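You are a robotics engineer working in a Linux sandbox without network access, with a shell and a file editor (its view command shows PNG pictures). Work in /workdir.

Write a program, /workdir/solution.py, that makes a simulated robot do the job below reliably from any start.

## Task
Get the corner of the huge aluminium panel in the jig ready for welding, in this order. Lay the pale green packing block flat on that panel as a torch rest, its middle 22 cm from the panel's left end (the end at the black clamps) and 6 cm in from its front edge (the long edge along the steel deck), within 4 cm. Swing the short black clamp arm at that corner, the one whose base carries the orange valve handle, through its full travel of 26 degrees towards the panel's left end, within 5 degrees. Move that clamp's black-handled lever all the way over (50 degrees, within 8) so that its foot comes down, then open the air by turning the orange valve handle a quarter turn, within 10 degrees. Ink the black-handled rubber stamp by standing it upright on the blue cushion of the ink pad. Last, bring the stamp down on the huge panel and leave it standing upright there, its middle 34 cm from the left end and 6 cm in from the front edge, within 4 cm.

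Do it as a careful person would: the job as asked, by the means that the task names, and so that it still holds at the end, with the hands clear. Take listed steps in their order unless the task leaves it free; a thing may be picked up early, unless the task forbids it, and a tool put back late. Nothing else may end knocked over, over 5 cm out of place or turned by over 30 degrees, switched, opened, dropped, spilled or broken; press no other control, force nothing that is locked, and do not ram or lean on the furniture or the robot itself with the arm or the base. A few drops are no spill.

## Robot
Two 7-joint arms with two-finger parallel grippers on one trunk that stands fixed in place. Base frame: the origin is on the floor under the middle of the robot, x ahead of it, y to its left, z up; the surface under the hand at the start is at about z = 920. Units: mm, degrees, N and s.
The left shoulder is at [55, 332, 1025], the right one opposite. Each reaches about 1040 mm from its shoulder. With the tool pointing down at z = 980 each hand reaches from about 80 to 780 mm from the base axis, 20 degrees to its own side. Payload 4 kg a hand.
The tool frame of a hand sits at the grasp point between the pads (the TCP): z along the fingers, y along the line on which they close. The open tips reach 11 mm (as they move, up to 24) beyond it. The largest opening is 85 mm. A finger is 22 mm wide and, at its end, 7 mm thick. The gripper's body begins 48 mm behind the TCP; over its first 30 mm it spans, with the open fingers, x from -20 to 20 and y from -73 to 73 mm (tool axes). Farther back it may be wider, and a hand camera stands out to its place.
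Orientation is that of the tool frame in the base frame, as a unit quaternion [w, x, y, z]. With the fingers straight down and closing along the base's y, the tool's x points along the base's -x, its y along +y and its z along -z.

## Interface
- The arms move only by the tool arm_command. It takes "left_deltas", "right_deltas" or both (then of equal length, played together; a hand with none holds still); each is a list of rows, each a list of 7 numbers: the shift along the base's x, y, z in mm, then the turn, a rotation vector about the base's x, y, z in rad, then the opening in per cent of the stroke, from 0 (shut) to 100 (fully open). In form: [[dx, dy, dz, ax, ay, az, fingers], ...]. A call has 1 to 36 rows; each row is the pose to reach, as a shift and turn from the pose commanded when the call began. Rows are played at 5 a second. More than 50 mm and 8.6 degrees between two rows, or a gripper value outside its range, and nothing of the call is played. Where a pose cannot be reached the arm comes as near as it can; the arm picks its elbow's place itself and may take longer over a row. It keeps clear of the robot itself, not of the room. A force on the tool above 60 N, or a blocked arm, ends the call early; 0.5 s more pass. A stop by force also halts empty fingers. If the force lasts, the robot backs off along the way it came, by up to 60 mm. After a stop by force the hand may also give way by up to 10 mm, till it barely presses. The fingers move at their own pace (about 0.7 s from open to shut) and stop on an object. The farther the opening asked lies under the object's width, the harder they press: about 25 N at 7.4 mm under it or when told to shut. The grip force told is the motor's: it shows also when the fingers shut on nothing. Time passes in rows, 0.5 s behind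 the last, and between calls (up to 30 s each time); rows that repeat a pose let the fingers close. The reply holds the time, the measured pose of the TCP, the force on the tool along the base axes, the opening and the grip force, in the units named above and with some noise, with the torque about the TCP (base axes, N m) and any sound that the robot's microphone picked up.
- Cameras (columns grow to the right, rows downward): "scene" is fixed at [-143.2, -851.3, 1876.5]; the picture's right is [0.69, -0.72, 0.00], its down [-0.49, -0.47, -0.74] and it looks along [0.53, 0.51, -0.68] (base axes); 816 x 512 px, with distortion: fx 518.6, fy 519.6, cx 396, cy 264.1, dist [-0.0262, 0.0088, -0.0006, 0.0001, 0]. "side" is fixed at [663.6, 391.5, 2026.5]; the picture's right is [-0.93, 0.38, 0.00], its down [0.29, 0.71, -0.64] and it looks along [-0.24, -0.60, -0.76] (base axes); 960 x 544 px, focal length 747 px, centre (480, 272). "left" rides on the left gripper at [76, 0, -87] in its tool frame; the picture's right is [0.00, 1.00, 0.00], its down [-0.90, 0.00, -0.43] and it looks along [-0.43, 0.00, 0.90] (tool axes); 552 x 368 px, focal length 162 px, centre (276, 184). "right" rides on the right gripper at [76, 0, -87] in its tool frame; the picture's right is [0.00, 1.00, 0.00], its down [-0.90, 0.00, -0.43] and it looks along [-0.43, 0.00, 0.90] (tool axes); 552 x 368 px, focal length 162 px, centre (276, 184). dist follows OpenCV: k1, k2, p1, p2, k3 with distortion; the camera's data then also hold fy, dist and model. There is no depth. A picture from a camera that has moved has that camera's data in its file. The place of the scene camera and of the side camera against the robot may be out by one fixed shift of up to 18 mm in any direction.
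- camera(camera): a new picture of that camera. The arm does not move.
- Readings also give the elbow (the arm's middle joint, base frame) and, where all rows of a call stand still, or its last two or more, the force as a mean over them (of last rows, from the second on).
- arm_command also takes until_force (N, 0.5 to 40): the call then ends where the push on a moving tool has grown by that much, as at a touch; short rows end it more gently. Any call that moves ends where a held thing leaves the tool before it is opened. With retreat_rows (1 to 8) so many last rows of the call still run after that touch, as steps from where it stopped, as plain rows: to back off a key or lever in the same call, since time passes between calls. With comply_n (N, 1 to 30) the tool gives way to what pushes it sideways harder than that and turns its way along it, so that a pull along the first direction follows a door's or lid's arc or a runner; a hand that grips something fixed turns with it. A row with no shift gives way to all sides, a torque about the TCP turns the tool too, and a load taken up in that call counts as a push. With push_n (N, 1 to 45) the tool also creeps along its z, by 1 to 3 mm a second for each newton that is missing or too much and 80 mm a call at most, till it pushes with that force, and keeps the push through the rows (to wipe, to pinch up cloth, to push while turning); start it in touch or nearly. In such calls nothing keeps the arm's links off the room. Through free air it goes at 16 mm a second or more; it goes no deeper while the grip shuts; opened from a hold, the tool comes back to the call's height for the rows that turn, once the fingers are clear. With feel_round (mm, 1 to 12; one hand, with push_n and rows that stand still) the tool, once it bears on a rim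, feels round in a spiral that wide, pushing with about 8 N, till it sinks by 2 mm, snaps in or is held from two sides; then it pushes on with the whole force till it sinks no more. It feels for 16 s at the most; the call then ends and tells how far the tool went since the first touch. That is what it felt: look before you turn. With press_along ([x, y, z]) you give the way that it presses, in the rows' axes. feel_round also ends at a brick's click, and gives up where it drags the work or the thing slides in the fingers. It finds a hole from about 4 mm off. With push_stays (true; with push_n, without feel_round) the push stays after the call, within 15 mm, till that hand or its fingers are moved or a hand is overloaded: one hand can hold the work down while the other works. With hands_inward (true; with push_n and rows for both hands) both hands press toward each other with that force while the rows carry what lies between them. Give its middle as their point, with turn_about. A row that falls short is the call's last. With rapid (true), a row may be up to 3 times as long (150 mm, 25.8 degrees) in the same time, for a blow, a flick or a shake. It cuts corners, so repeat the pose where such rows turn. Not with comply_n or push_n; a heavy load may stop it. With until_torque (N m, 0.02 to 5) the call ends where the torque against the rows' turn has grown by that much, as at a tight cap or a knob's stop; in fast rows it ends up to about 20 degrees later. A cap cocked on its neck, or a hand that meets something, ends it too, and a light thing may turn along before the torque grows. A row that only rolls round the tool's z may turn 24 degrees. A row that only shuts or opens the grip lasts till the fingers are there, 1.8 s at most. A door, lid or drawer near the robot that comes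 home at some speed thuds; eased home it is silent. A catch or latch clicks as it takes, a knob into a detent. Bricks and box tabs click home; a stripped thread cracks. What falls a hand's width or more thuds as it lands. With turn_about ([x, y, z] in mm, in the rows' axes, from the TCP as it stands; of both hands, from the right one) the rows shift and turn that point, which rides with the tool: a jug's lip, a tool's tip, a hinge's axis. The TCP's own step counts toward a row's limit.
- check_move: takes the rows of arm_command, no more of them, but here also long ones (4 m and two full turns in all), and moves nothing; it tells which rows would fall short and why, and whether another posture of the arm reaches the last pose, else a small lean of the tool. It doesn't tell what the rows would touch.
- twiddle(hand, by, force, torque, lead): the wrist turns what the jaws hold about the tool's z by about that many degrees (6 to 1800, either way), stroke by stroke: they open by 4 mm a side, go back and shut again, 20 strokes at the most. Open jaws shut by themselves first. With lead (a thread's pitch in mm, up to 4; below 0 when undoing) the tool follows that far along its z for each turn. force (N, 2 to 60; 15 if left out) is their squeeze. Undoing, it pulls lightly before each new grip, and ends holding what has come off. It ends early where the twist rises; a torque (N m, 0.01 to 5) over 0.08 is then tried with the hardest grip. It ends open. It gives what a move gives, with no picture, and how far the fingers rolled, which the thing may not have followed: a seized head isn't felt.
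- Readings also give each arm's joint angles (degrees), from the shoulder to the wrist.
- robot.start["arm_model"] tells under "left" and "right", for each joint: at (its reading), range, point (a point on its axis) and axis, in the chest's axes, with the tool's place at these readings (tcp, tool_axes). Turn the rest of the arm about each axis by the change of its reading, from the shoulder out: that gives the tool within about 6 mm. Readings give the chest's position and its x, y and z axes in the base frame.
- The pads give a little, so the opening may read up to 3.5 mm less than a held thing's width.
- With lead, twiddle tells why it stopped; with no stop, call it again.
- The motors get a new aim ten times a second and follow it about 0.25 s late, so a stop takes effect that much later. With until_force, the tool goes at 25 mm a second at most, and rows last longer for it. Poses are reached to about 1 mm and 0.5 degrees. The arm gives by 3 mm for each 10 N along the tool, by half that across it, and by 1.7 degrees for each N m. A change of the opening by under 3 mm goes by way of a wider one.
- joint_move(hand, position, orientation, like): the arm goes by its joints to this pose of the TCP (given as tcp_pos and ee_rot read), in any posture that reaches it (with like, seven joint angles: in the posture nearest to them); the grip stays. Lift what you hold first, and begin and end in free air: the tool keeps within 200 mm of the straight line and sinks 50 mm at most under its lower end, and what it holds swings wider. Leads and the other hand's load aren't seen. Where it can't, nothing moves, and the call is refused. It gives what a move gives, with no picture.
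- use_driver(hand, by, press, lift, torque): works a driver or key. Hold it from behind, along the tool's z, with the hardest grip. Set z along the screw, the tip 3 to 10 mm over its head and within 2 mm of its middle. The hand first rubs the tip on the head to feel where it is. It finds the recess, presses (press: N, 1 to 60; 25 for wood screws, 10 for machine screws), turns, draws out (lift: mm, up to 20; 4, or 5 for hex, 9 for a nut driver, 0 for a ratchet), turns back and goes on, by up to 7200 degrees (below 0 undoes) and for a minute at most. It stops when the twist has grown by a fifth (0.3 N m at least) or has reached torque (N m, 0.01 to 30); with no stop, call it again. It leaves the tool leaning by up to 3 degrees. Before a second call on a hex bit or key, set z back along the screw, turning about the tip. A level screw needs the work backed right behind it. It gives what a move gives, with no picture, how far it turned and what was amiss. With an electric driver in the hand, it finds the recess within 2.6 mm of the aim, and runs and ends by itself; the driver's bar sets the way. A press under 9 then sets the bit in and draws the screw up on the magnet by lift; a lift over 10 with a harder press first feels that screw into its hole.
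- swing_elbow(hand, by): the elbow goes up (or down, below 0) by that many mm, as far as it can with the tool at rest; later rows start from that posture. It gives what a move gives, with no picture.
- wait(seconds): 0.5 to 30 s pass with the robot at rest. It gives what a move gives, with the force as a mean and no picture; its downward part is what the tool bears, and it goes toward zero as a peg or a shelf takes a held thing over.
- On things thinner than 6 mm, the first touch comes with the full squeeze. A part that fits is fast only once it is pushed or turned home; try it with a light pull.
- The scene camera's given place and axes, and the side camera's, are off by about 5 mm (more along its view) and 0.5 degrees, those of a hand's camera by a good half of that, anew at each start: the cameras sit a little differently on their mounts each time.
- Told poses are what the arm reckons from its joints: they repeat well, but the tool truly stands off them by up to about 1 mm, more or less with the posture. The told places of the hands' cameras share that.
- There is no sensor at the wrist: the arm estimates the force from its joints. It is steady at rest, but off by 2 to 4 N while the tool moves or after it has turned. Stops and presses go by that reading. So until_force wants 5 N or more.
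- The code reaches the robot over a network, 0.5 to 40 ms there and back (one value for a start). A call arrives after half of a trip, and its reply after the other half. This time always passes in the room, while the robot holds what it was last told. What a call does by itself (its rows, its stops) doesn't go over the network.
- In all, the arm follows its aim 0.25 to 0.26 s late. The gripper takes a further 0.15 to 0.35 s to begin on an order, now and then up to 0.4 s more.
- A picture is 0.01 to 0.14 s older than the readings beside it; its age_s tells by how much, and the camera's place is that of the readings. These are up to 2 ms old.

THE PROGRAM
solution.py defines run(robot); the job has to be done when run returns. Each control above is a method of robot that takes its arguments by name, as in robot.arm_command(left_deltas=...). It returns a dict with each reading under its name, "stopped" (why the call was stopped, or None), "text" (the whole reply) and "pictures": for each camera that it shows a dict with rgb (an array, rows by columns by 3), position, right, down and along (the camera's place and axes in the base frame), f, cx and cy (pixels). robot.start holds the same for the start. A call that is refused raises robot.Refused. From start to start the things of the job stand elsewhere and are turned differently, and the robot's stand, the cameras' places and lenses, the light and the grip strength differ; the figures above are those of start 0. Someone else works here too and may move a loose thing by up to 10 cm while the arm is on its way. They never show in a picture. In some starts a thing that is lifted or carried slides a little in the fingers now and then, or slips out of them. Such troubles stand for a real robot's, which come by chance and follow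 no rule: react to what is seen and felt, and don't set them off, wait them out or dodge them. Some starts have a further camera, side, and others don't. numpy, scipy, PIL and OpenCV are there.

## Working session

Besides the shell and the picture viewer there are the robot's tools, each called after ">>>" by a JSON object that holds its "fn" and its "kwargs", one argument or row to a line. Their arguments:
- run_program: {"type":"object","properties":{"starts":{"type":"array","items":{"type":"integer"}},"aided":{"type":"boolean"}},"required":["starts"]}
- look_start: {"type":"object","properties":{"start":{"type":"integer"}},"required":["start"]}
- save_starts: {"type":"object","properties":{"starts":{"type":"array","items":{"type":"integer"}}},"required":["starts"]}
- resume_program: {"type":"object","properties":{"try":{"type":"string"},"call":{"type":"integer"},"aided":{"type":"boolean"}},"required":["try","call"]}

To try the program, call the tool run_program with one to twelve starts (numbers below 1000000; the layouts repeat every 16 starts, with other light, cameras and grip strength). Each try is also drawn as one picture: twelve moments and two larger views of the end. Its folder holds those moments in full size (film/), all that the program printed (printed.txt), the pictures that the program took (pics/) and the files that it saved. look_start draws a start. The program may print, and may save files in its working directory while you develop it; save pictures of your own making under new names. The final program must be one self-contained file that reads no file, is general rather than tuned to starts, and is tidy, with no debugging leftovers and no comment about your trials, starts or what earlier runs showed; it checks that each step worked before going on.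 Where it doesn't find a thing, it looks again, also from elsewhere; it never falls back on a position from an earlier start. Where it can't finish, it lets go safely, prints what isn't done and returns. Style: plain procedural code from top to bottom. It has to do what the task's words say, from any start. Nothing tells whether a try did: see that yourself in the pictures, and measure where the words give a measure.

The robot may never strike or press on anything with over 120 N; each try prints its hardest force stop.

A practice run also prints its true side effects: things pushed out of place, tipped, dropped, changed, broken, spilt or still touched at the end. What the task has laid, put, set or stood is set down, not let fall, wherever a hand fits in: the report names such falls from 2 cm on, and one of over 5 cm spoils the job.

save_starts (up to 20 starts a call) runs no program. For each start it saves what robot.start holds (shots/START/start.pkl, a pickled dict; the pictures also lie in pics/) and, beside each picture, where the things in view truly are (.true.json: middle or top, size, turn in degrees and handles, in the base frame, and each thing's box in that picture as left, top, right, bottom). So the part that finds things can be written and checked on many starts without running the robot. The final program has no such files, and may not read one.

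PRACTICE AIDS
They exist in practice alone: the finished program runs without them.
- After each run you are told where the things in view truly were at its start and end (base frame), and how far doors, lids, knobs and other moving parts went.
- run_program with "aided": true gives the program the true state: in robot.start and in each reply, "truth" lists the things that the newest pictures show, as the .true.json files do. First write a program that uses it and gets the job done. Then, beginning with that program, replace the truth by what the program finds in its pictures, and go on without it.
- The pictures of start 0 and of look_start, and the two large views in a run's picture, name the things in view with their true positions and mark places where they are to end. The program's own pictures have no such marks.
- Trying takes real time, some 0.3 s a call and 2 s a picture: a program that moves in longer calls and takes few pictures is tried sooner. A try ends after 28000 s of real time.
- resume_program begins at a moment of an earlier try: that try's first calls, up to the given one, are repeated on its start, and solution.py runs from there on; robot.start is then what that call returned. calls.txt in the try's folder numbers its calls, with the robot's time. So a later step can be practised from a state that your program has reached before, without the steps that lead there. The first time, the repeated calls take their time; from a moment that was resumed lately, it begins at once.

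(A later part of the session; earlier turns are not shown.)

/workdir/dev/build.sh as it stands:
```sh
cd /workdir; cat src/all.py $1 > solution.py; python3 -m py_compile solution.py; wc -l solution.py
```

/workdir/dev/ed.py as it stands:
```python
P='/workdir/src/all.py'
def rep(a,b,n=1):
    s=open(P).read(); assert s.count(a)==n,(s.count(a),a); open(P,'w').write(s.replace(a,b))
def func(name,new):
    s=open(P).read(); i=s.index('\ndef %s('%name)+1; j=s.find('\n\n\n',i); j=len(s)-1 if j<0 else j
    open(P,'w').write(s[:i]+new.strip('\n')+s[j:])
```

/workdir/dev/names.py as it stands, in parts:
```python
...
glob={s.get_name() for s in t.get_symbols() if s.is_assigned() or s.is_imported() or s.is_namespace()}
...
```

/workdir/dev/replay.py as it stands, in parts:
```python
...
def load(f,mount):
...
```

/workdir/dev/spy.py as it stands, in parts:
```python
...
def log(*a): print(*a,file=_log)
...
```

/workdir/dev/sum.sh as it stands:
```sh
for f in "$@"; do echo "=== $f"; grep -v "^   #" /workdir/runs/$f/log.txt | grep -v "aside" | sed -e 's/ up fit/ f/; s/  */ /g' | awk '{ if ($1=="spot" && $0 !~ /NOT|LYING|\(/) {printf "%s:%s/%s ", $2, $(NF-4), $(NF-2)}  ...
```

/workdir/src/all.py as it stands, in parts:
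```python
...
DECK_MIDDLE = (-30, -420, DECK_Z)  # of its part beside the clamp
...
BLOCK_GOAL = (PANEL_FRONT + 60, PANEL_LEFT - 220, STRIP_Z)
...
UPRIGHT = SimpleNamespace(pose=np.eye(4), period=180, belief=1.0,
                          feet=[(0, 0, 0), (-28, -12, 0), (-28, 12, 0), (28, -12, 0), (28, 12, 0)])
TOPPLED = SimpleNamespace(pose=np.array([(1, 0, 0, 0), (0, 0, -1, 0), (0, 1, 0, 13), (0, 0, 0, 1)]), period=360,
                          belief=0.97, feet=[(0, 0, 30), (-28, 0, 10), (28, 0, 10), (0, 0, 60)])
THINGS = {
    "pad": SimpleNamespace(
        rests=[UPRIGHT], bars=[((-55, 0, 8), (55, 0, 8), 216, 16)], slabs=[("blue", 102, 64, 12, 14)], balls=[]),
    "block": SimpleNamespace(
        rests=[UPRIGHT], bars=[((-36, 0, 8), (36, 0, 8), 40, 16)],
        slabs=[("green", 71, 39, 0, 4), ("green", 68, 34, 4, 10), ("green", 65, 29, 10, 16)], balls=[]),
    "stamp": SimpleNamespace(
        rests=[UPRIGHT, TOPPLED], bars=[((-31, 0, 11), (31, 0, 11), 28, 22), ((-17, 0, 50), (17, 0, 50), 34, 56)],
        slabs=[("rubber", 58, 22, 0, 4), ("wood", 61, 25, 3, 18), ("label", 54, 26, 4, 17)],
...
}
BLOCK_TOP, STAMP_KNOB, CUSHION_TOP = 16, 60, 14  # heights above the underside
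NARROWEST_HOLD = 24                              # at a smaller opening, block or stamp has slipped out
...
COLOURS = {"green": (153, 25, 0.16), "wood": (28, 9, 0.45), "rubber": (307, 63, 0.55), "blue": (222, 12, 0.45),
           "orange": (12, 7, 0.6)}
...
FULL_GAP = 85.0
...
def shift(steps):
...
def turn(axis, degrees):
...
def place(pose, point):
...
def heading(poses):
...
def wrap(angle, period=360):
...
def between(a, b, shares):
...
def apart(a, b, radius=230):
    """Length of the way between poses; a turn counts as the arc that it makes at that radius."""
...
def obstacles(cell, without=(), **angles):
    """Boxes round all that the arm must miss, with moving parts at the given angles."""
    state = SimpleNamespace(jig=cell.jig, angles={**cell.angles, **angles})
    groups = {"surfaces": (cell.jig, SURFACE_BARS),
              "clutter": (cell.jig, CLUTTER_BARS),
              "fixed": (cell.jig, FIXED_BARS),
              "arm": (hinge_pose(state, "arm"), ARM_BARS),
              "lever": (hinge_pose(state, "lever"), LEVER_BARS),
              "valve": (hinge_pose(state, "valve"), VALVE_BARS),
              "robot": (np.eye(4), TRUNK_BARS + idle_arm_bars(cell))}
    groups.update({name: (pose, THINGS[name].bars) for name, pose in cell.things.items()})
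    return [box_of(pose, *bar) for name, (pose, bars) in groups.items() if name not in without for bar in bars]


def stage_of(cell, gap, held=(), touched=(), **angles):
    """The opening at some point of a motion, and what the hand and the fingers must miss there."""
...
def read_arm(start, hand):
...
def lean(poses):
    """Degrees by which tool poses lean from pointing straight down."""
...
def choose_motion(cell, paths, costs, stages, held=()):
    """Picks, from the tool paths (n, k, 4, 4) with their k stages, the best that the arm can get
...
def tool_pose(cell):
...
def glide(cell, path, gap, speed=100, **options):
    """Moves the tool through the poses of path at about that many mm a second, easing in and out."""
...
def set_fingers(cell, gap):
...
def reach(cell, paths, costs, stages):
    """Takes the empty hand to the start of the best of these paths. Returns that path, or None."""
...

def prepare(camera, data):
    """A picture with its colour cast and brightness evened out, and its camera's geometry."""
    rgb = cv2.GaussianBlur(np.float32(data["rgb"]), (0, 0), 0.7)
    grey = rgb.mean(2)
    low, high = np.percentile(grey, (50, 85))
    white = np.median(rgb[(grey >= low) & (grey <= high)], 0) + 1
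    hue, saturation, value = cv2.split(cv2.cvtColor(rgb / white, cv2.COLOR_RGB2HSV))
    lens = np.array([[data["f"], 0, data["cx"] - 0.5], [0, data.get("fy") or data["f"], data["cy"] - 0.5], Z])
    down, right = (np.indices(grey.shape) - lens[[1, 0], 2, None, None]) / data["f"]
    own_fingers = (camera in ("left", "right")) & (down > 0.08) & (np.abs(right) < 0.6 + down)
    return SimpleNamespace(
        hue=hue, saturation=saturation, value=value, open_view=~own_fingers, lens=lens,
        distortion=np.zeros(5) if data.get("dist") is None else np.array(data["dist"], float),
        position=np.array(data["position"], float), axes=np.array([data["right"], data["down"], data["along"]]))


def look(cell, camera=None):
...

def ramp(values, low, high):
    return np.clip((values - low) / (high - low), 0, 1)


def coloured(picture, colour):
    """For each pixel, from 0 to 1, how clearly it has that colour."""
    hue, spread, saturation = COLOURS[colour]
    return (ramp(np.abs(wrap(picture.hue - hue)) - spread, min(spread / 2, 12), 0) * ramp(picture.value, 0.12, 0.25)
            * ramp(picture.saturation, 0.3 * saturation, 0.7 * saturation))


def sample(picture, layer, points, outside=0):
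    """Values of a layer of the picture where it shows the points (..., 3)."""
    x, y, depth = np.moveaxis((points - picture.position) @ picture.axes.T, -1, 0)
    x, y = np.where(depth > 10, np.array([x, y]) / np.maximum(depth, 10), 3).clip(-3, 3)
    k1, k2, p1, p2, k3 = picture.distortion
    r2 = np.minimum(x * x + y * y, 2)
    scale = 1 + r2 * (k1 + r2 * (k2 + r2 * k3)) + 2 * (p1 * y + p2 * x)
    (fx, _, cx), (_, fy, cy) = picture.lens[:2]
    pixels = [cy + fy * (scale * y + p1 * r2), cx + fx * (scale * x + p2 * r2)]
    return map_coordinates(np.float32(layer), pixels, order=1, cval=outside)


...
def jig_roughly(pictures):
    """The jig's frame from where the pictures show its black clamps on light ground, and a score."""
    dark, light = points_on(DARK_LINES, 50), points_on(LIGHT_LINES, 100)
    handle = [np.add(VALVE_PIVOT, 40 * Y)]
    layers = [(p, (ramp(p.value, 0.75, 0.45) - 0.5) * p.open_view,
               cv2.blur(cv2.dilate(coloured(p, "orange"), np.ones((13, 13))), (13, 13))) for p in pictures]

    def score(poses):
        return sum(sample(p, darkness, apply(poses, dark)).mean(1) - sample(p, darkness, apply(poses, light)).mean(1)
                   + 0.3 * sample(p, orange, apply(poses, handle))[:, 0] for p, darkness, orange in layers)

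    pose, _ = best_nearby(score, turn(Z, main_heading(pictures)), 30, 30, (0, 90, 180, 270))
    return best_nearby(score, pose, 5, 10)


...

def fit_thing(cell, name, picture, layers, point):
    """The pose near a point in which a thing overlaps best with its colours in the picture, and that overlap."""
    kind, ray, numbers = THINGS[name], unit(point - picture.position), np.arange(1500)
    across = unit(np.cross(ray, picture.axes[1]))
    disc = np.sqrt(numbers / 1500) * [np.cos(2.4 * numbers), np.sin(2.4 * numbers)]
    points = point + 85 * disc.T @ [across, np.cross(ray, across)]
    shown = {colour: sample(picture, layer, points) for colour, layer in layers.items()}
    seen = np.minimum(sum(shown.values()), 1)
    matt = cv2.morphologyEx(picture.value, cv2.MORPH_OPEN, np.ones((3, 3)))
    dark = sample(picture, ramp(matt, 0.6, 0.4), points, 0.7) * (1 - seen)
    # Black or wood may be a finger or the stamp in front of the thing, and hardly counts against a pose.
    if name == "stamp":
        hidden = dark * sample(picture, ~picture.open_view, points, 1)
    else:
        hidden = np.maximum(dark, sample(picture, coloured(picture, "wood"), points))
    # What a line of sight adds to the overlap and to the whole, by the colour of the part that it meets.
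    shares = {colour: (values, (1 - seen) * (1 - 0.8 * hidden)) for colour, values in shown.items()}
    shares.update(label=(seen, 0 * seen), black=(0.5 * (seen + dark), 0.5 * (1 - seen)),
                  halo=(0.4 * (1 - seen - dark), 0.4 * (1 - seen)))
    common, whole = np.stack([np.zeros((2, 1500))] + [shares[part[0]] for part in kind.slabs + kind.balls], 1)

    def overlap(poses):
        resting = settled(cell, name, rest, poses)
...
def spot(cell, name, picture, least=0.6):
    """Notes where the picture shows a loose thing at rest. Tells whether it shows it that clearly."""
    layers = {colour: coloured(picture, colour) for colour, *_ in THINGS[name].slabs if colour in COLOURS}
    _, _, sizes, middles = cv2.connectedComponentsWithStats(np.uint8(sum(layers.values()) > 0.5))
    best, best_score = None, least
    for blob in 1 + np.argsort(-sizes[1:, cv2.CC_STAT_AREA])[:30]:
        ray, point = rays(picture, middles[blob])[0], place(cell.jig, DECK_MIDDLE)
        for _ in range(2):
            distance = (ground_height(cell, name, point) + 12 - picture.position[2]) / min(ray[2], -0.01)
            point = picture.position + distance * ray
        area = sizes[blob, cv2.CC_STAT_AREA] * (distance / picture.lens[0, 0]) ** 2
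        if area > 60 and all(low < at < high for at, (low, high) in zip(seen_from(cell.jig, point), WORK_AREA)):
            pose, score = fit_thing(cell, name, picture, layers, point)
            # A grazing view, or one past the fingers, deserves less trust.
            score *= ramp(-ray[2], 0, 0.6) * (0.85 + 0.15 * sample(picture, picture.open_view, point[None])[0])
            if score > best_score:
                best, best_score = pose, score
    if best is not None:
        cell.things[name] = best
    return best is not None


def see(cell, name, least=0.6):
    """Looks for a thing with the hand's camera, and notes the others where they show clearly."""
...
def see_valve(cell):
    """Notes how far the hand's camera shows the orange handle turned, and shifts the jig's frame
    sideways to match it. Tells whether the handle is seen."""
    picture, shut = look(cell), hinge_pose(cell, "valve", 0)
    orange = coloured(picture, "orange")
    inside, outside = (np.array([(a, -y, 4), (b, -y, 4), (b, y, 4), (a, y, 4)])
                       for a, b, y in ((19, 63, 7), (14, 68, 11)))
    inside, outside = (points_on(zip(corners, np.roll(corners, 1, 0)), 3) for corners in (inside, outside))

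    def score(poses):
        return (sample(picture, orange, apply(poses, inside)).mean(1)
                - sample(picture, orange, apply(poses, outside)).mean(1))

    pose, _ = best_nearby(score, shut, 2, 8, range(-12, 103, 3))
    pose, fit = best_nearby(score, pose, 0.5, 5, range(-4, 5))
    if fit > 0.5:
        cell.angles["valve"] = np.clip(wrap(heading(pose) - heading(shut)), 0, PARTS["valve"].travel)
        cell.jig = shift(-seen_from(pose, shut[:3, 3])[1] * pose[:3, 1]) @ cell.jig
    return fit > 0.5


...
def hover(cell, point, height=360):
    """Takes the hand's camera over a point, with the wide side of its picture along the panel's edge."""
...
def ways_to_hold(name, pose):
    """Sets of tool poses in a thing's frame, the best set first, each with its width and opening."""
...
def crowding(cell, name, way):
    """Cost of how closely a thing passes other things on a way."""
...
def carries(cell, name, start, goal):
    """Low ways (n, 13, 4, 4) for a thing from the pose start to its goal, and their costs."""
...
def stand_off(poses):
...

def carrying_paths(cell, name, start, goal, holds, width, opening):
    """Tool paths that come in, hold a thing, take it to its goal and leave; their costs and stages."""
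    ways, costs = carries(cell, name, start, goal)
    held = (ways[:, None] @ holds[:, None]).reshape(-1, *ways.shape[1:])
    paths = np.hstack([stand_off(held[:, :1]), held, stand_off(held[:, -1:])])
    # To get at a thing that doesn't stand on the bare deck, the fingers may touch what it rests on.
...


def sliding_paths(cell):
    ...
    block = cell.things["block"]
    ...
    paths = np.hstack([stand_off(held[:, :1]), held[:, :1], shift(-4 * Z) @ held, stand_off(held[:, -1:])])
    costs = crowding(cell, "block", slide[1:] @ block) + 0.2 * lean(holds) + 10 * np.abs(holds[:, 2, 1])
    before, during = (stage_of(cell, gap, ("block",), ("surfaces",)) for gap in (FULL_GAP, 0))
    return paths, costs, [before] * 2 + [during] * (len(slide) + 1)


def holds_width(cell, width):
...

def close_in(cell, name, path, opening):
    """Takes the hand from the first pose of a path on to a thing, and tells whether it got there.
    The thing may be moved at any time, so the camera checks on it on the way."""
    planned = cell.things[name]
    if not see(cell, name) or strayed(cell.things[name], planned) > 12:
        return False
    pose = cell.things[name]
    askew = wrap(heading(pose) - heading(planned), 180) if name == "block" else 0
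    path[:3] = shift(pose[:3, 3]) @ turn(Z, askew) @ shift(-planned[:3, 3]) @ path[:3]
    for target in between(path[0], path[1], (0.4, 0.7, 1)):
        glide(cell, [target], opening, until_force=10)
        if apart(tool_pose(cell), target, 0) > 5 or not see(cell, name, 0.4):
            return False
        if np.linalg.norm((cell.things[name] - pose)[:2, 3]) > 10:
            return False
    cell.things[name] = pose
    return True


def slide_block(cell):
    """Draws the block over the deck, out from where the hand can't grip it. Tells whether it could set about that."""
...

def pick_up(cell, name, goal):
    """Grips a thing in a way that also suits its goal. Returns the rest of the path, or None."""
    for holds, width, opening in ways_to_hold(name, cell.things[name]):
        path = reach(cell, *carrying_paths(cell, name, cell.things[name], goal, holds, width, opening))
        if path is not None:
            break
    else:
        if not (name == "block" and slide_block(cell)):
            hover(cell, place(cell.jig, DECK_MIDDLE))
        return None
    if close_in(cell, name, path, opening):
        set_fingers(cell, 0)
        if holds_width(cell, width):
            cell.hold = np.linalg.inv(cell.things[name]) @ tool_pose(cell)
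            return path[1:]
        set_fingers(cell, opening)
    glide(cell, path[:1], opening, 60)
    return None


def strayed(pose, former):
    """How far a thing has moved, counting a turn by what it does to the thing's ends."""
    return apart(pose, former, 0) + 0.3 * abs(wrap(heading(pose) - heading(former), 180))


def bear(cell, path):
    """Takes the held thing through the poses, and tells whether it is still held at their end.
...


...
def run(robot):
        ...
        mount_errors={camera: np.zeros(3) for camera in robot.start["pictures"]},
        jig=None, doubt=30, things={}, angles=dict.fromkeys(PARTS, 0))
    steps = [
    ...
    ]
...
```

```bash
cd /workdir && sh dev/sum.sh 027_start140 | cut -c1-150 | sed -n '5,62p' | tr '\n' ';'; echo; grep -n "^spot" runs/027_start140/log.txt | sed -n '1,8p' | cut -c1-150; grep -B1 "NOT SEEN" runs/027_start145/log.txt | head -2; n=$(grep -B1 "NOT SEEN" runs/027_start145/log.txt | head -1 | awk '{print $2}'); python3 dev/call.py 027_start145:$((n-2)) 027_start145:$n
```

```text
mount [-3.2 -0.4 -5. ];jig [ 339.5 -198. ] -0.40 score 49.9 err [0.5 2. ];block:0.92/2 rests_at block -> False;plan (1872, 15) lean 30;block:0.95/1 close_in block -> False;block:0.94/1 rests_at block -> False;plan (1872, 15) NONE;plan (1872, 15) NONE;plan (1872, 15) NONE;plan (126, 9) NONE;slide_block -> False;plan (168, 1) lean 0;hover -> True;block:0.90/2 rests_at block -> False;plan (1872, 15) NONE;plan (1872, 15) NONE;plan (1872, 15) NONE;plan (126, 9) NONE;slide_block -> False;plan (168, 1) lean 0;hover -> True;block:0.90/3 rests_at block -> False;plan (1872, 15) NONE;plan (1872, 15) NONE;plan (1872, 15) NONE;plan (126, 9) NONE;slide_block -> False;plan (168, 1) lean 0;hover -> True;block:0.90/2 rests_at block -> False;plan (1872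, 15) NONE;plan (1872, 15) NONE;plan (1872, 15) NONE;plan (126, 9) NONE;slide_block -> False;plan (168, 1) lean 0;hover -> True;block:0.90/3 rests_at block -> False;plan (1872, 15) NONE;plan (1872, 15) NONE;plan (1872, 15) NONE;plan (126, 9) NONE;slide_block -> False;plan (168, 1) lean 0;hover -> True;block:0.90/3 rests_at block -> False;plan (1872, 15) NONE;plan (1872, 15) NONE;plan (1872, 15) lean 60;block:0.89/2 block:0.89/1 block:0.85/1 spot block [ 163. -645. 920.] 74 f 0.93 err 7 dyaw -1 ([165.0, -638.0, 928.0], 75.0, 0);close_in block -> True;block:0.90/1 rests_at block -> True;put block -> True;plan (1008, 11) lean 90;stroke -> 26.13065326633166;still_there arm -> True;work arm -> True;plan (408, 11) lean 75;
2:spot pad aside [ 208. -748.  920.] 13 up fit 0.94 err 17 dyaw 1 ([224.0, -742.0, 934.0], -168.0, None)
3:spot block aside [ 170. -596.  920.] 76 up fit 0.92 err 15 dyaw 0 ([184.0, -591.0, 928.0], 76.0, 0)
4:spot stamp aside [ 339. -551.  920.] 11 up fit 0.87 err 15 dyaw -1 ([352.0, -544.0, 957.0], -168.0, 0)
5:spot pad aside [ 217. -747.  920.] 13 up fit 0.91 err 8 dyaw 1 ([224.0, -742.0, 934.0], -168.0, None)
6:spot block aside [ 178. -597.  920.] 78 up fit 0.92 err 9 dyaw 2 ([184.0, -591.0, 928.0], 76.0, 0)
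7:spot stamp aside [ 347. -551.  920.] 11 up fit 0.89 err 8 dyaw -1 ([352.0, -544.0, 957.0], -168.0, 0)
16:spot block  [ 184. -589.  920.] 76 up fit 0.92 err 2 dyaw 0 
23:spot block  [ 165. -639.  920.] 74 up fit 0.95 err 1 dyaw -1 
   # 44 camera left
spot block NOT SEEN ([370.0, 1006.0, 928.0], -61.0, 0)
027_start145:42 runs/027_start145/pics/053_left.png
027_start145:44 runs/027_start145/pics/055_left.png
```

View /tmp/v.png

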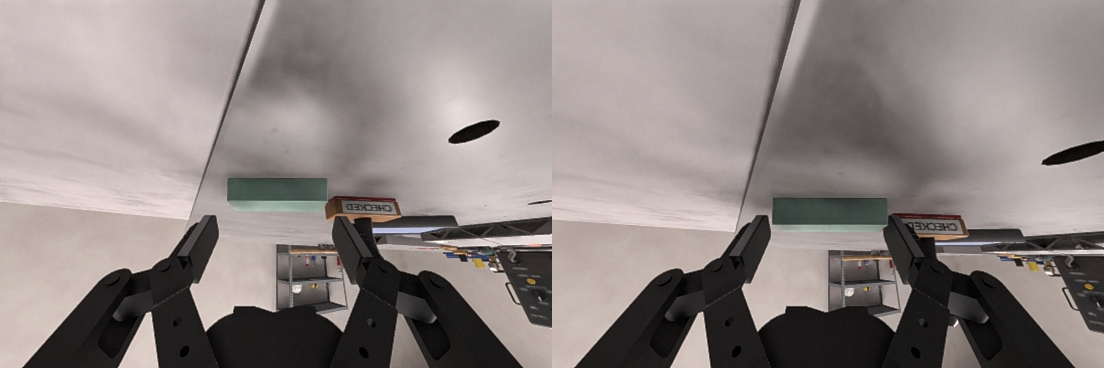

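```bash
cd /workdir && cat > /tmp/c.py <<'E'
import sys,pickle,numpy as np
sys.path.insert(0,'src')
from all import *
st=pickle.load(open('shots/12/start.pkl','rb'))
for pad in (1,0):
    cell=SimpleNamespace(readings=dict(st),hand='right',arms={h:read_arm(st,h) for h in('left','right')},jig=shift([339,-200,0]),angles=dict(arm=0,lever=0,valve=0),doubt=0,random=np.random.default_rng(0),
     things={'block':shift([165,-638,920])@turn(Z,75),'stamp':shift([352,-544,920])@turn(Z,12),'pad':shift([224,-742-200*(1-pad),920])@turn(Z,12)})
    print(pad,[choose_motion(cell,*carrying_paths(cell,'block',cell.things['block'],BLOCK_GOAL,*w)) is not None for w in ways_to_hold('block',None)])
E
python3 /tmp/c.py
python3 - <<'E'
import glob,re
nums=lambda s:[float(x) for x in re.findall(r'-?\d+\.?\d*',s)]
for f in sorted(glob.glob('runs/01[89]*/log.txt')+glob.glob('runs/02[057]*/log.txt')):
    last={};phase='block';ev=[]
    for l in open(f):
        if l.startswith('put block -> True') and phase=='block': phase='parts'
        if l.startswith('work valve'): phase='stamp'
        if l.startswith('close_in'): ev.append(l.split()[1][0]+l.split()[-1][0])
        if l.startswith('spot') and 'NOT' not in l:
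            n=l.split()[1];v=nums(l)[:2]
            if n in last and max(abs(v[0]-last[n][0]),abs(v[1]-last[n][1]))>30: ev.append('[%s %s %d,%d]'%(phase,n,v[0]-last[n][0],v[1]-last[n][1]))
            last[n]=v
    s=' '.join(ev); s=re.sub(r'bT \[block block [^]]*\]','',s); s=re.sub(r'sT \[stamp stamp [^]]*\]','',s)
    if s.strip(): print(f.split('/')[1],' '.join(s.split())[:200])
E
```

```text
1 [False, False, False]
0 [True, True, True]
018_start17 sT sT sT sT sT sT sT
019_start4 [block block -45,31] bF
019_start6 [block block -49,-47] bF
020_start110 bT
025_start116 [block block 49,43] bF
025_start118 sT
025_start126 sT
027_start137 [block block 83,-28] bF
027_start140 [block block -19,-50] bF
027_start141 bF [block block -72,4]
027_start145 bF bF bF bF bF bF bF bF bF
```

```bash
cd /workdir && PYTHONPATH=dev python3 - <<'E'
from ed import *
# colours once per picture
func('coloured','''def coloured(hsv, hue, spread, saturation):
    """For each pixel, from 0 to 1, how clearly it has a colour."""
    return (ramp(np.abs(wrap(hsv[0] - hue)) - spread, min(spread / 2, 12), 0)
            * ramp(hsv[1], 0.3 * saturation, 0.7 * saturation) * ramp(hsv[2], 0.12, 0.25))
''')
rep('''    hue, saturation, value = cv2.split(cv2.cvtColor(rgb / white, cv2.COLOR_RGB2HSV))''','''    hsv = cv2.split(cv2.cvtColor(rgb / white, cv2.COLOR_RGB2HSV))''')
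rep('''        hue=hue, saturation=saturation, value=value, open_view=~own_fingers, lens=lens,
''','''        colours={name: coloured(hsv, *colour) for name, colour in COLOURS.items()},
        value=hsv[2], open_view=~own_fingers, lens=lens,
''')
rep('''coloured(p, "orange")''','''p.colours["orange"]''')
rep('''def fit_thing(cell, name, picture, layers, point):''','''def fit_thing(cell, name, picture, point):''')
rep('''    shown = {colour: sample(picture, layer, points) for colour, layer in layers.items()}''','''    shown = {colour: sample(picture, picture.colours[colour], points) for colour in kind.colours}''')
rep('''coloured(picture, "wood")''','''picture.colours["wood"]''')
rep('''    layers = {colour: coloured(picture, colour) for colour, *_ in THINGS[name].slabs if colour in COLOURS}
    _, _, sizes, middles = cv2.connectedComponentsWithStats(np.uint8(sum(layers.values()) > 0.5))
''','''    mask = sum(picture.colours[colour] for colour in THINGS[name].colours) > 0.5
    _, _, sizes, middles = cv2.connectedComponentsWithStats(np.uint8(mask))
''')
rep('''fit_thing(cell, name, picture, layers, point)''','''fit_thing(cell, name, picture, point)''')
rep('''    orange = coloured(picture, "orange")''','''    orange = picture.colours["orange"]''')
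rep('''        rests=[UPRIGHT], bars=[((-55, 0, 8), (55, 0, 8), 216, 16)], slabs=[("blue", 102, 64, 12, 14)], balls=[]),''',
'''        colours=["blue"], rests=[UPRIGHT], bars=[((-55, 0, 8), (55, 0, 8), 72, 16)],
        slabs=[("blue", 102, 64, 12, 14)], balls=[]),''')
rep('''        rests=[UPRIGHT], bars=[((-36, 0, 8), (36, 0, 8), 40, 16)],''','''        colours=["green"], rests=[UPRIGHT], bars=[((-36, 0, 8), (36, 0, 8), 40, 16)],''')
rep('''        rests=[UPRIGHT, TOPPLED], bars=[''','''        colours=["wood", "rubber"], rests=[UPRIGHT, TOPPLED],
        bars=[''')
rep('''BLOCK_TOP, STAMP_KNOB''','''LID_BARS = [((-55, 0, 8), (55, 0, 8), 216, 16)]  # the pad's lid lies open on one side or the other
BLOCK_TOP, STAMP_KNOB''')
rep('''    groups.update({name: (pose, THINGS[name].bars) for name, pose in cell.things.items()})
''','''    groups.update({name: (pose, THINGS[name].bars) for name, pose in cell.things.items()})
    if "pad" in cell.things:
        groups["lid"] = (cell.things["pad"], LID_BARS)
''')
func('carrying_paths','''def carrying_paths(cell, name, start, goal, holds, width, opening, touched=()):
    """Tool paths that come in, hold a thing, take it to its goal and leave; their costs and stages."""
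    ways, costs = carries(cell, name, start, goal)
    held = (ways[:, None] @ holds[:, None]).reshape(-1, *ways.shape[1:])
    paths = np.hstack([stand_off(held[:, :1]), held, stand_off(held[:, -1:])])
    costs = np.repeat(costs, len(holds)) + 0.8 * lean(held).mean(1) + discouragement(cell, held[:, 0])
    before, during, after = (stage_of(cell, gap, (name,), ("surfaces", *touched))
                             for gap in (opening, width, width + 16))
    return paths, costs, [before] * 2 + [during] * (held.shape[1] - 2) + [after] * 2
''')
rep('''def carrying_paths(''','''def discouragement(cell, poses):
    """Cost of setting the hand to a thing where that has already failed."""
    return sum(80 * np.exp(-(apart(poses, failure, 60) / 35) ** 2) for failure in cell.failures)


def carrying_paths(''')
rep('''    costs = crowding(cell, "block", slide[1:] @ block) + 0.2 * lean(holds) + 10 * np.abs(holds[:, 2, 1])
    before, during = (stage_of(cell, gap, ("block",), ("surfaces",)) for gap in (FULL_GAP, 0))
    return paths, costs, [''','''    costs = crowding(cell, "block", slide[1:] @ block) + 0.2 * lean(holds) + 10 * np.abs(holds[:, 2, 1])
    before, during = (stage_of(cell, gap, ("block",), ("surfaces",)) for gap in (FULL_GAP, 0))
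    return paths, costs + discouragement(cell, held[:, 0]), [''')
func('close_in','''def close_in(cell, name, path, opening):
    """Takes the hand from the first pose of a path on to a thing, and tells whether it got there.
    Things may be moved at any time, so the camera checks on them on the way."""
    planned = dict(cell.things)
    if not see(cell, name, 0.4) or any(
            strayed(cell.things[each], planned[each]) > (12 if each == name else 35) for each in planned):
        return False
    pose = cell.things[name]
    askew = wrap(heading(pose) - heading(planned[name]), 180) if name == "block" else 0
    path[:3] = shift(pose[:3, 3]) @ turn(Z, askew) @ shift(-planned[name][:3, 3]) @ path[:3]
    for target in between(path[0], path[1], (0.4, 0.7, 1)):
        glide(cell, [target], opening, until_force=10)
        seen, score = fit_thing(cell, name, look(cell), place(pose, 10 * Z))
        if apart(tool_pose(cell), target, 0) > 5 or score < 0.45 or np.linalg.norm((seen - pose)[:2, 3]) > 10:
            cell.failures.append(path[1])
            return False
    return True
''')
func('pick_up','''def pick_up(cell, name, goal):
    """Grips a thing in a way that also suits its goal. Returns the rest of the path, or None.
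    Only where nothing else will do may the fingers come close to the low things beside it."""
    allowances = [(), ("clutter", "lid"), ("clutter", "lid", "pad")]
    for touched, (holds, width, opening) in product(allowances, ways_to_hold(name, cell.things[name])):
        path = reach(cell, *carrying_paths(cell, name, cell.things[name], goal, holds, width, opening, touched))
        if path is not None:
            break
    else:
        if not (name == "block" and slide_block(cell)):
            hover(cell, place(cell.jig, DECK_MIDDLE))
        return None
    if close_in(cell, name, path, opening):
        set_fingers(cell, 0)
        if holds_width(cell, width):
            cell.hold = np.linalg.inv(cell.things[name]) @ tool_pose(cell)
            return path[1:]
        cell.failures.append(path[1])
        set_fingers(cell, opening)
    glide(cell, path[:1], opening, 60)
    return None
''')
rep('''        jig=None, doubt=30, things={}, angles''','''        jig=None, doubt=30, things={}, failures=[], angles''')
# move ramp and coloured before prepare
s=open(P).read()
a=s.index('def ramp('); b=s.index('def sample(')
blk=s[a:b]; s=s[:a]+s[b:]; s=s.replace('def prepare(',blk+'def prepare(')
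a=s.index('def strayed('); b=s.index('def bear(')
blk=s[a:b]; s=s[:a]+s[b:]; s=s.replace('def close_in(',blk+'def close_in(')
open(P,'w').write(s)
E
sh dev/build.sh; python3 dev/names.py | grep -v "unused local"; grep -n "\.hue\|\.saturation\|coloured" src/all.py
cat > dev/closein.py <<'E'
"""replay the direct-fit check of close_in on logged pictures"""
import sys,re,glob,json,cv2,numpy as np
sys.path.insert(0,'src'); import all as S
from types import SimpleNamespace
from multiprocessing import Pool
nums=lambda s:[float(x) for x in re.findall(r'-?\d+\.?\d*',s)]
def load(f,mount):
    cam=f[:-4].split('_')[-1]; d=json.load(open(f[:-3]+'json')); d['rgb']=cv2.imread(f)[...,::-1]
    p=S.prepare(cam,d); p.position+=mount@p.axes; return p
def cases(run):
    pics=sorted(f for f in glob.glob(run+'/pics/*.png') if '/000_' not in f); k=-1; out=[]; seq=[]
    for l in open(run+'/log.txt'):
        if re.match(r' +# \d+ camera',l): k+=1; seq.append(pics[k])
        elif l.startswith('jig'): v=nums(l); jig=S.shift([v[0],v[1],0])@S.turn(S.Z,v[2])
        elif l.startswith('mount'): mount=np.array(nums(l))
        elif l.startswith('plan'): seq=[]
        elif l.startswith('close_in') and len(seq)>1: out.append((l.split()[1],l.split()[-1],seq,jig,mount,pics[1]))
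    return out[:4]
def one(c):
    name,res,seq,jig,mount,first=c; cell=SimpleNamespace(jig=jig,things={}); S.spot(cell,'pad',load(first,mount))
    if not S.spot(cell,name,load(seq[0],mount),0.4): return seq[0],name,res,None
    pose=cell.things[name]; o=[]
    for f in seq[1:]:
        seen,sc=S.fit_thing(cell,name,load(f,mount),S.place(pose,10*S.Z)); o.append((round(float(sc),2),round(float(np.linalg.norm((seen-pose)[:2,3])),1)))
    return seq[0],name,res,o
cs=[c for g in sys.argv[1:] for r in sorted(glob.glob('runs/'+g)) for c in cases(r)]
res=Pool(2).map(one,cs); print(len(res))
for r in res:
    if r[3] is None or r[2]=='False' or min(x[0] for x in r[3])<0.62 or max(x[1] for x in r[3])>5: print(*r)
E
time python3 dev/closein.py '027_*' '025_*' '024_*' '023_start103' '022_start99'
```

```text
1181 solution.py
unused globals ['run']
long lines []
528:def coloured(hsv, hue, spread, saturation):
545:        colours={name: coloured(hsv, *colour) for name, colour in COLOURS.items()},
82
runs/027_start129/pics/020_left.png block True [(0.91, 1.1), (0.88, 1.1), (0.87, 1.9), (0.0, 52.5)]
runs/027_start129/pics/039_left.png block True [(0.91, 1.1), (0.88, 1.3), (0.87, 2.5), (0.0, 52.5)]
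runs/027_start129/pics/144_left.png stamp True [(0.86, 1.8), (0.84, 1.6), (0.81, 1.8), (0.55, 36.4), (0.31, 28.7), (0.61, 44.0), (0.25, 33.0)]
runs/027_start129/pics/182_left.png stamp True [(0.82, 1.1), (0.8, 1.1), (0.76, 1.2), (0.33, 34.3)]
runs/027_start131/pics/010_right.png block True [(0.94, 0.0), (0.94, 0.8), (0.91, 0.0), (0.0, 52.5)]
runs/027_start131/pics/120_right.png stamp True [(0.91, 0.8), (0.91, 1.1), (0.9, 1.8), (0.65, 29.4), (0.64, 40.8), (0.64, 34.7), (0.64, 40.8)]
runs/027_start131/pics/150_right.png stamp True [(0.86, 1.8), (0.86, 0.8), (0.84, 1.1), (0.43, 45.5)]
runs/027_start131/pics/173_right.png stamp True [(0.83, 1.8), (0.83, 1.1), (0.89, 2.4), (0.6, 49.6)]
runs/027_start133/pics/013_right.png block True [(0.94, 0.8), (0.94, 0.8), (0.91, 0.8), (0.0, 52.5)]
runs/027_start133/pics/121_right.png stamp True [(0.91, 0.0), (0.9, 0.8), (0.9, 0.8), (0.23, 50.2), (0.18, 25.2), (0.19, 26.1), (0.19, 26.1)]
runs/027_start133/pics/149_right.png stamp True [(0.84, 0.0), (0.86, 1.1), (0.85, 1.7), (0.59, 39.6)]
runs/027_start135/pics/011_right.png block True [(0.93, 0.8), (0.93, 0.8), (0.93, 1.1), (0.0, 52.5)]
runs/027_start135/pics/133_right.png stamp True [(0.86, 0.8), (0.9, 1.9), (0.88, 1.2), (0.67, 23.9), (0.67, 34.4), (0.67, 35.1), (0.67, 40.2)]
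runs/027_start135/pics/161_right.png stamp True [(0.81, 1.8), (0.84, 0.8), (0.8, 0.0), (0.45, 44.9)]
runs/027_start136/pics/009_right.png block True [(0.95, 2.5), (0.94, 0.8), (0.93, 1.7), (0.0, 52.5)]
runs/027_start136/pics/124_right.png stamp True [(0.81, 1.6), (0.81, 1.1), (0.87, 0.8), (0.19, 41.4), (0.19, 29.7), (0.18, 19.8), (0.18, 19.8)]
runs/027_start136/pics/153_right.png stamp True [(0.84, 1.1), (0.86, 1.8), (0.88, 1.7), (0.56, 45.1)]
runs/027_start137/pics/014_right.png block True [(0.95, 0.9), (0.94, 1.7), (0.92, 0.8), (0.0, 52.5)]
runs/027_start137/pics/128_right.png stamp True [(0.82, 1.2), (0.82, 1.9), (0.89, 0.8), (0.27, 28.3), (0.19, 27.2), (0.19, 27.2), (0.19, 27.2)]
runs/027_start137/pics/156_right.png stamp True [(0.82, 2.6), (0.84, 0.8), (0.83, 0.8), (0.4, 15.1)]
runs/027_start137/pics/179_right.png stamp True [(0.76, 2.0), (0.73, 2.0), (0.7, 2.0), (0.42, 21.8)]
runs/027_start138/pics/016_right.png block True [(0.94, 1.1), (0.95, 0.8), (0.93, 0.8), (0.0, 52.5)]
runs/027_start138/pics/127_right.png stamp True [(0.91, 0.0), (0.91, 0.0), (0.89, 0.8), (0.67, 18.4), (0.57, 32.6), (0.57, 36.5), (0.57, 31.5)]
runs/027_start138/pics/155_right.png stamp True [(0.83, 1.8), (0.83, 0.0), (0.81, 0.9), (0.43, 10.4)]
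runs/027_start139/pics/016_right.png block True [(0.95, 2.6), (0.93, 1.2), (0.92, 1.7), (0.0, 52.5)]
runs/027_start139/pics/121_right.png stamp True [(0.82, 0.8), (0.84, 0.8), (0.89, 1.1), (0.34, 50.2), (0.2, 29.9), (0.2, 29.9), (0.2, 29.9)]
runs/027_start139/pics/150_right.png stamp True [(0.86, 1.6), (0.87, 1.1), (0.85, 1.9), (0.59, 37.6)]
runs/027_start140/pics/034_right.png block True [(0.88, 0.8), (0.86, 0.9), (0.85, 0.9), (0.0, 52.5)]
runs/027_start140/pics/148_right.png stamp True [(0.91, 0.8), (0.91, 0.8), (0.89, 0.8), (0.36, 51.3), (0.25, 37.9), (0.26, 30.8), (0.25, 37.9)]
runs/027_start140/pics/176_right.png stamp True [(0.77, 1.7), (0.83, 1.7), (0.87, 2.3), (0.65, 34.0)]
runs/027_start141/pics/010_right.png block False [(0.92, 15.7), (0.16, 43.9)]
runs/027_start141/pics/018_right.png block True [(0.93, 2.6), (0.92, 3.4), (0.91, 1.9), (0.45, 47.5)]
runs/027_start141/pics/037_right.png block True [(0.94, 1.9), (0.93, 1.1), (0.91, 1.8), (0.0, 52.5)]
runs/027_start141/pics/153_right.png stamp True [(0.81, 1.9), (0.9, 1.8), (0.9, 1.9), (0.65, 20.9), (0.61, 28.7), (0.61, 28.2), (0.61, 28.2)]
runs/027_start144/pics/014_right.png block True [(0.93, 0.8), (0.93, 1.9), (0.92, 1.7), (0.0, 52.5)]
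runs/027_start144/pics/121_right.png stamp True [(0.84, 0.8), (0.92, 0.0), (0.89, 0.0), (0.25, 37.9), (0.21, 23.3), (0.21, 23.3), (0.21, 23.3)]
runs/027_start144/pics/148_right.png stamp True [(0.83, 0.0), (0.86, 0.0), (0.86, 1.8), (0.64, 30.8)]
runs/027_start145/pics/021_left.png block True [(0.91, 0.8), (0.88, 0.8), (0.85, 0.8), (0.0, 52.5)]
runs/027_start145/pics/048_left.png block False [(0.92, 1.8), (0.94, 0.8), (0.92, 1.2), (0.91, 0.8)]
runs/027_start145/pics/060_left.png block False [(0.92, 0.9), (0.95, 1.7), (0.93, 2.6), (0.92, 1.9)]
runs/027_start145/pics/072_left.png block False [(0.91, 1.9), (0.94, 1.7), (0.93, 1.7), (0.91, 0.8)]
runs/025_start112/pics/016_right.png block True [(0.94, 1.1), (0.94, 0.0), (0.94, 1.8), (0.0, 52.5)]
runs/025_start112/pics/122_right.png stamp True [(0.83, 0.8), (0.91, 0.8), (0.89, 1.8), (0.22, 40.0), (0.18, 19.8), (0.19, 16.6), (0.18, 19.2)]
runs/025_start112/pics/150_right.png stamp True [(0.87, 0.0), (0.89, 0.0), (0.87, 1.6), (0.64, 17.9)]
runs/025_start113/pics/020_left.png block True [(0.91, 1.1), (0.87, 1.8), (0.84, 1.1), (0.0, 52.5)]
runs/025_start113/pics/039_left.png block True [(0.9, 2.5), (0.89, 2.5), (0.89, 2.5), (0.0, 52.5)]
runs/025_start113/pics/157_left.png stamp True [(0.9, 0.8), (0.89, 0.8), (0.87, 1.8), (0.56, 14.2), (0.19, 29.2), (0.59, 25.9), (0.19, 29.2)]
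runs/025_start113/pics/196_left.png stamp True [(0.84, 1.2), (0.82, 1.6), (0.8, 1.8), (0.44, 13.0), (0.19, 39.9), (0.37, 39.6)]
runs/025_start114/pics/013_right.png block True [(0.92, 0.0), (0.93, 0.8), (0.92, 1.1), (0.0, 52.5)]
runs/025_start114/pics/114_right.png stamp True [(0.9, 0.0), (0.88, 0.8), (0.85, 0.8), (0.23, 29.9), (0.21, 25.6), (0.22, 28.0), (0.22, 28.0)]
runs/025_start114/pics/146_right.png stamp True [(0.76, 1.6), (0.83, 1.6), (0.85, 1.8), (0.61, 32.3)]
runs/025_start116/pics/010_right.png block False [(0.73, 52.5), (0.72, 52.5)]
runs/025_start116/pics/018_right.png block True [(0.93, 0.0), (0.94, 0.0), (0.92, 2.5), (0.0, 52.5)]
runs/025_start116/pics/127_right.png stamp True [(0.91, 0.0), (0.9, 1.1), (0.89, 0.8), (0.18, 22.5), (0.19, 11.2), (0.19, 11.2), (0.19, 3.2)]
runs/025_start116/pics/153_right.png stamp True [(0.88, 0.0), (0.88, 1.1), (0.87, 1.1), (0.36, 15.8)]
runs/025_start118/pics/012_right.png block True [(0.95, 0.0), (0.92, 1.2), (0.92, 0.8), (0.0, 52.5)]
runs/025_start118/pics/118_right.png stamp True [(0.92, 0.8), (0.91, 0.8), (0.91, 0.8), (0.18, 29.3), (0.19, 20.6), (0.19, 20.6), (0.19, 20.6)]
runs/025_start118/pics/148_right.png stamp True [(0.83, 1.2), (0.8, 3.4), (0.77, 3.4), (0.68, 15.3)]
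runs/025_start118/pics/174_right.png stamp True [(0.84, 1.9), (0.84, 1.8), (0.84, 1.9), (0.89, 19.3)]
runs/025_start123/pics/015_right.png block True [(0.95, 0.8), (0.95, 0.8), (0.94, 0.8), (0.0, 52.5)]
runs/025_start123/pics/118_right.png stamp True [(0.91, 0.8), (0.91, 0.0), (0.89, 0.8), (0.19, 23.6), (0.19, 28.9), (0.19, 27.3), (0.19, 27.3)]
runs/025_start123/pics/147_right.png stamp True [(0.92, 0.8), (0.88, 0.8), (0.89, 0.8), (0.42, 28.3)]
runs/025_start126/pics/017_right.png block True [(0.93, 0.0), (0.91, 0.0), (0.89, 0.0), (0.0, 52.5)]
runs/025_start126/pics/122_right.png stamp True [(0.9, 0.0), (0.89, 1.1), (0.89, 0.0), (0.25, 43.2), (0.25, 25.0), (0.25, 25.1)]
runs/025_start126/pics/150_right.png stamp True [(0.84, 0.8), (0.81, 1.1), (0.8, 0.0), (0.73, 21.6), (0.72, 13.4), (0.72, 13.4), (0.72, 13.4)]
runs/025_start126/pics/176_right.png stamp True [(0.85, 0.0), (0.86, 1.1), (0.87, 0.8), (0.62, 22.8)]
runs/025_start127/pics/010_right.png block True [(0.94, 0.0), (0.92, 1.3), (0.91, 2.4), (0.61, 38.3)]
runs/025_start127/pics/028_right.png block True [(0.93, 0.0), (0.91, 0.8), (0.89, 1.9), (0.0, 52.5)]
runs/025_start127/pics/136_right.png stamp True [(0.91, 0.0), (0.91, 0.0), (0.9, 0.0), (0.31, 36.1), (0.32, 36.1)]
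runs/025_start127/pics/153_right.png stamp True [(0.81, 1.7), (0.81, 0.0), (0.84, 0.8), (0.43, 51.9), (0.22, 37.9), (0.23, 38.4), (0.22, 37.9)]
runs/024_start99/pics/010_right.png block True [(0.93, 0.8), (0.95, 0.8), (0.93, 0.8), (0.0, 52.5), (0.0, 52.5), (0.0, 52.5)]
runs/024_start99/pics/039_right.png stamp True [(0.91, 0.8), (0.9, 0.8), (0.89, 1.1), (0.19, 24.6), (0.63, 16.1), (0.63, 16.1)]
runs/024_start99/pics/069_right.png stamp True [(0.78, 0.8), (0.83, 1.1), (0.85, 1.1), (0.45, 19.2), (0.45, 19.2)]
runs/024_start99/pics/100_right.png stamp True [(0.85, 1.8), (0.84, 0.8), (0.82, 0.0), (0.34, 51.3), (0.22, 46.7), (0.22, 46.8)]
runs/023_start103/pics/010_right.png block True [(0.94, 0.0), (0.92, 0.8), (0.92, 0.0), (0.0, 52.5), (0.0, 52.5)]
runs/023_start103/pics/047_right.png block True [(0.93, 0.8), (0.94, 0.0), (0.91, 1.6), (0.01, 38.6), (0.0, 52.5), (0.0, 52.5)]
runs/023_start103/pics/072_right.png block True [(0.91, 0.4), (0.9, 1.1), (0.9, 0.3), (0.0, 50.4), (0.0, 50.4)]
runs/023_start103/pics/099_right.png block True [(0.93, 1.7), (0.91, 3.4), (0.91, 1.9), (0.04, 44.9), (0.0, 52.5), (0.0, 52.5)]
runs/022_start99/pics/010_right.png block True [(0.92, 0.8), (0.95, 0.0), (0.95, 0.8), (0.0, 52.5), (0.0, 52.5), (0.0, 52.5)]
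runs/022_start99/pics/039_right.png stamp True [(0.81, 0.8), (0.89, 1.6), (0.89, 0.8), (0.19, 22.9), (0.31, 33.5), (0.31, 33.5)]
runs/022_start99/pics/070_right.png stamp False [(0.78, 2.2), (0.78, 1.9), (0.76, 0.8)]
runs/022_start99/pics/080_right.png stamp False [(0.78, 2.6), (0.77, 2.7), (0.75, 2.9)]
real	4m18.537s
user	7m31.519s
sys	0m51.647s
```

```bash
cd /workdir && sh dev/build.sh dev/spy.py
```

```text
1241 solution.py
```

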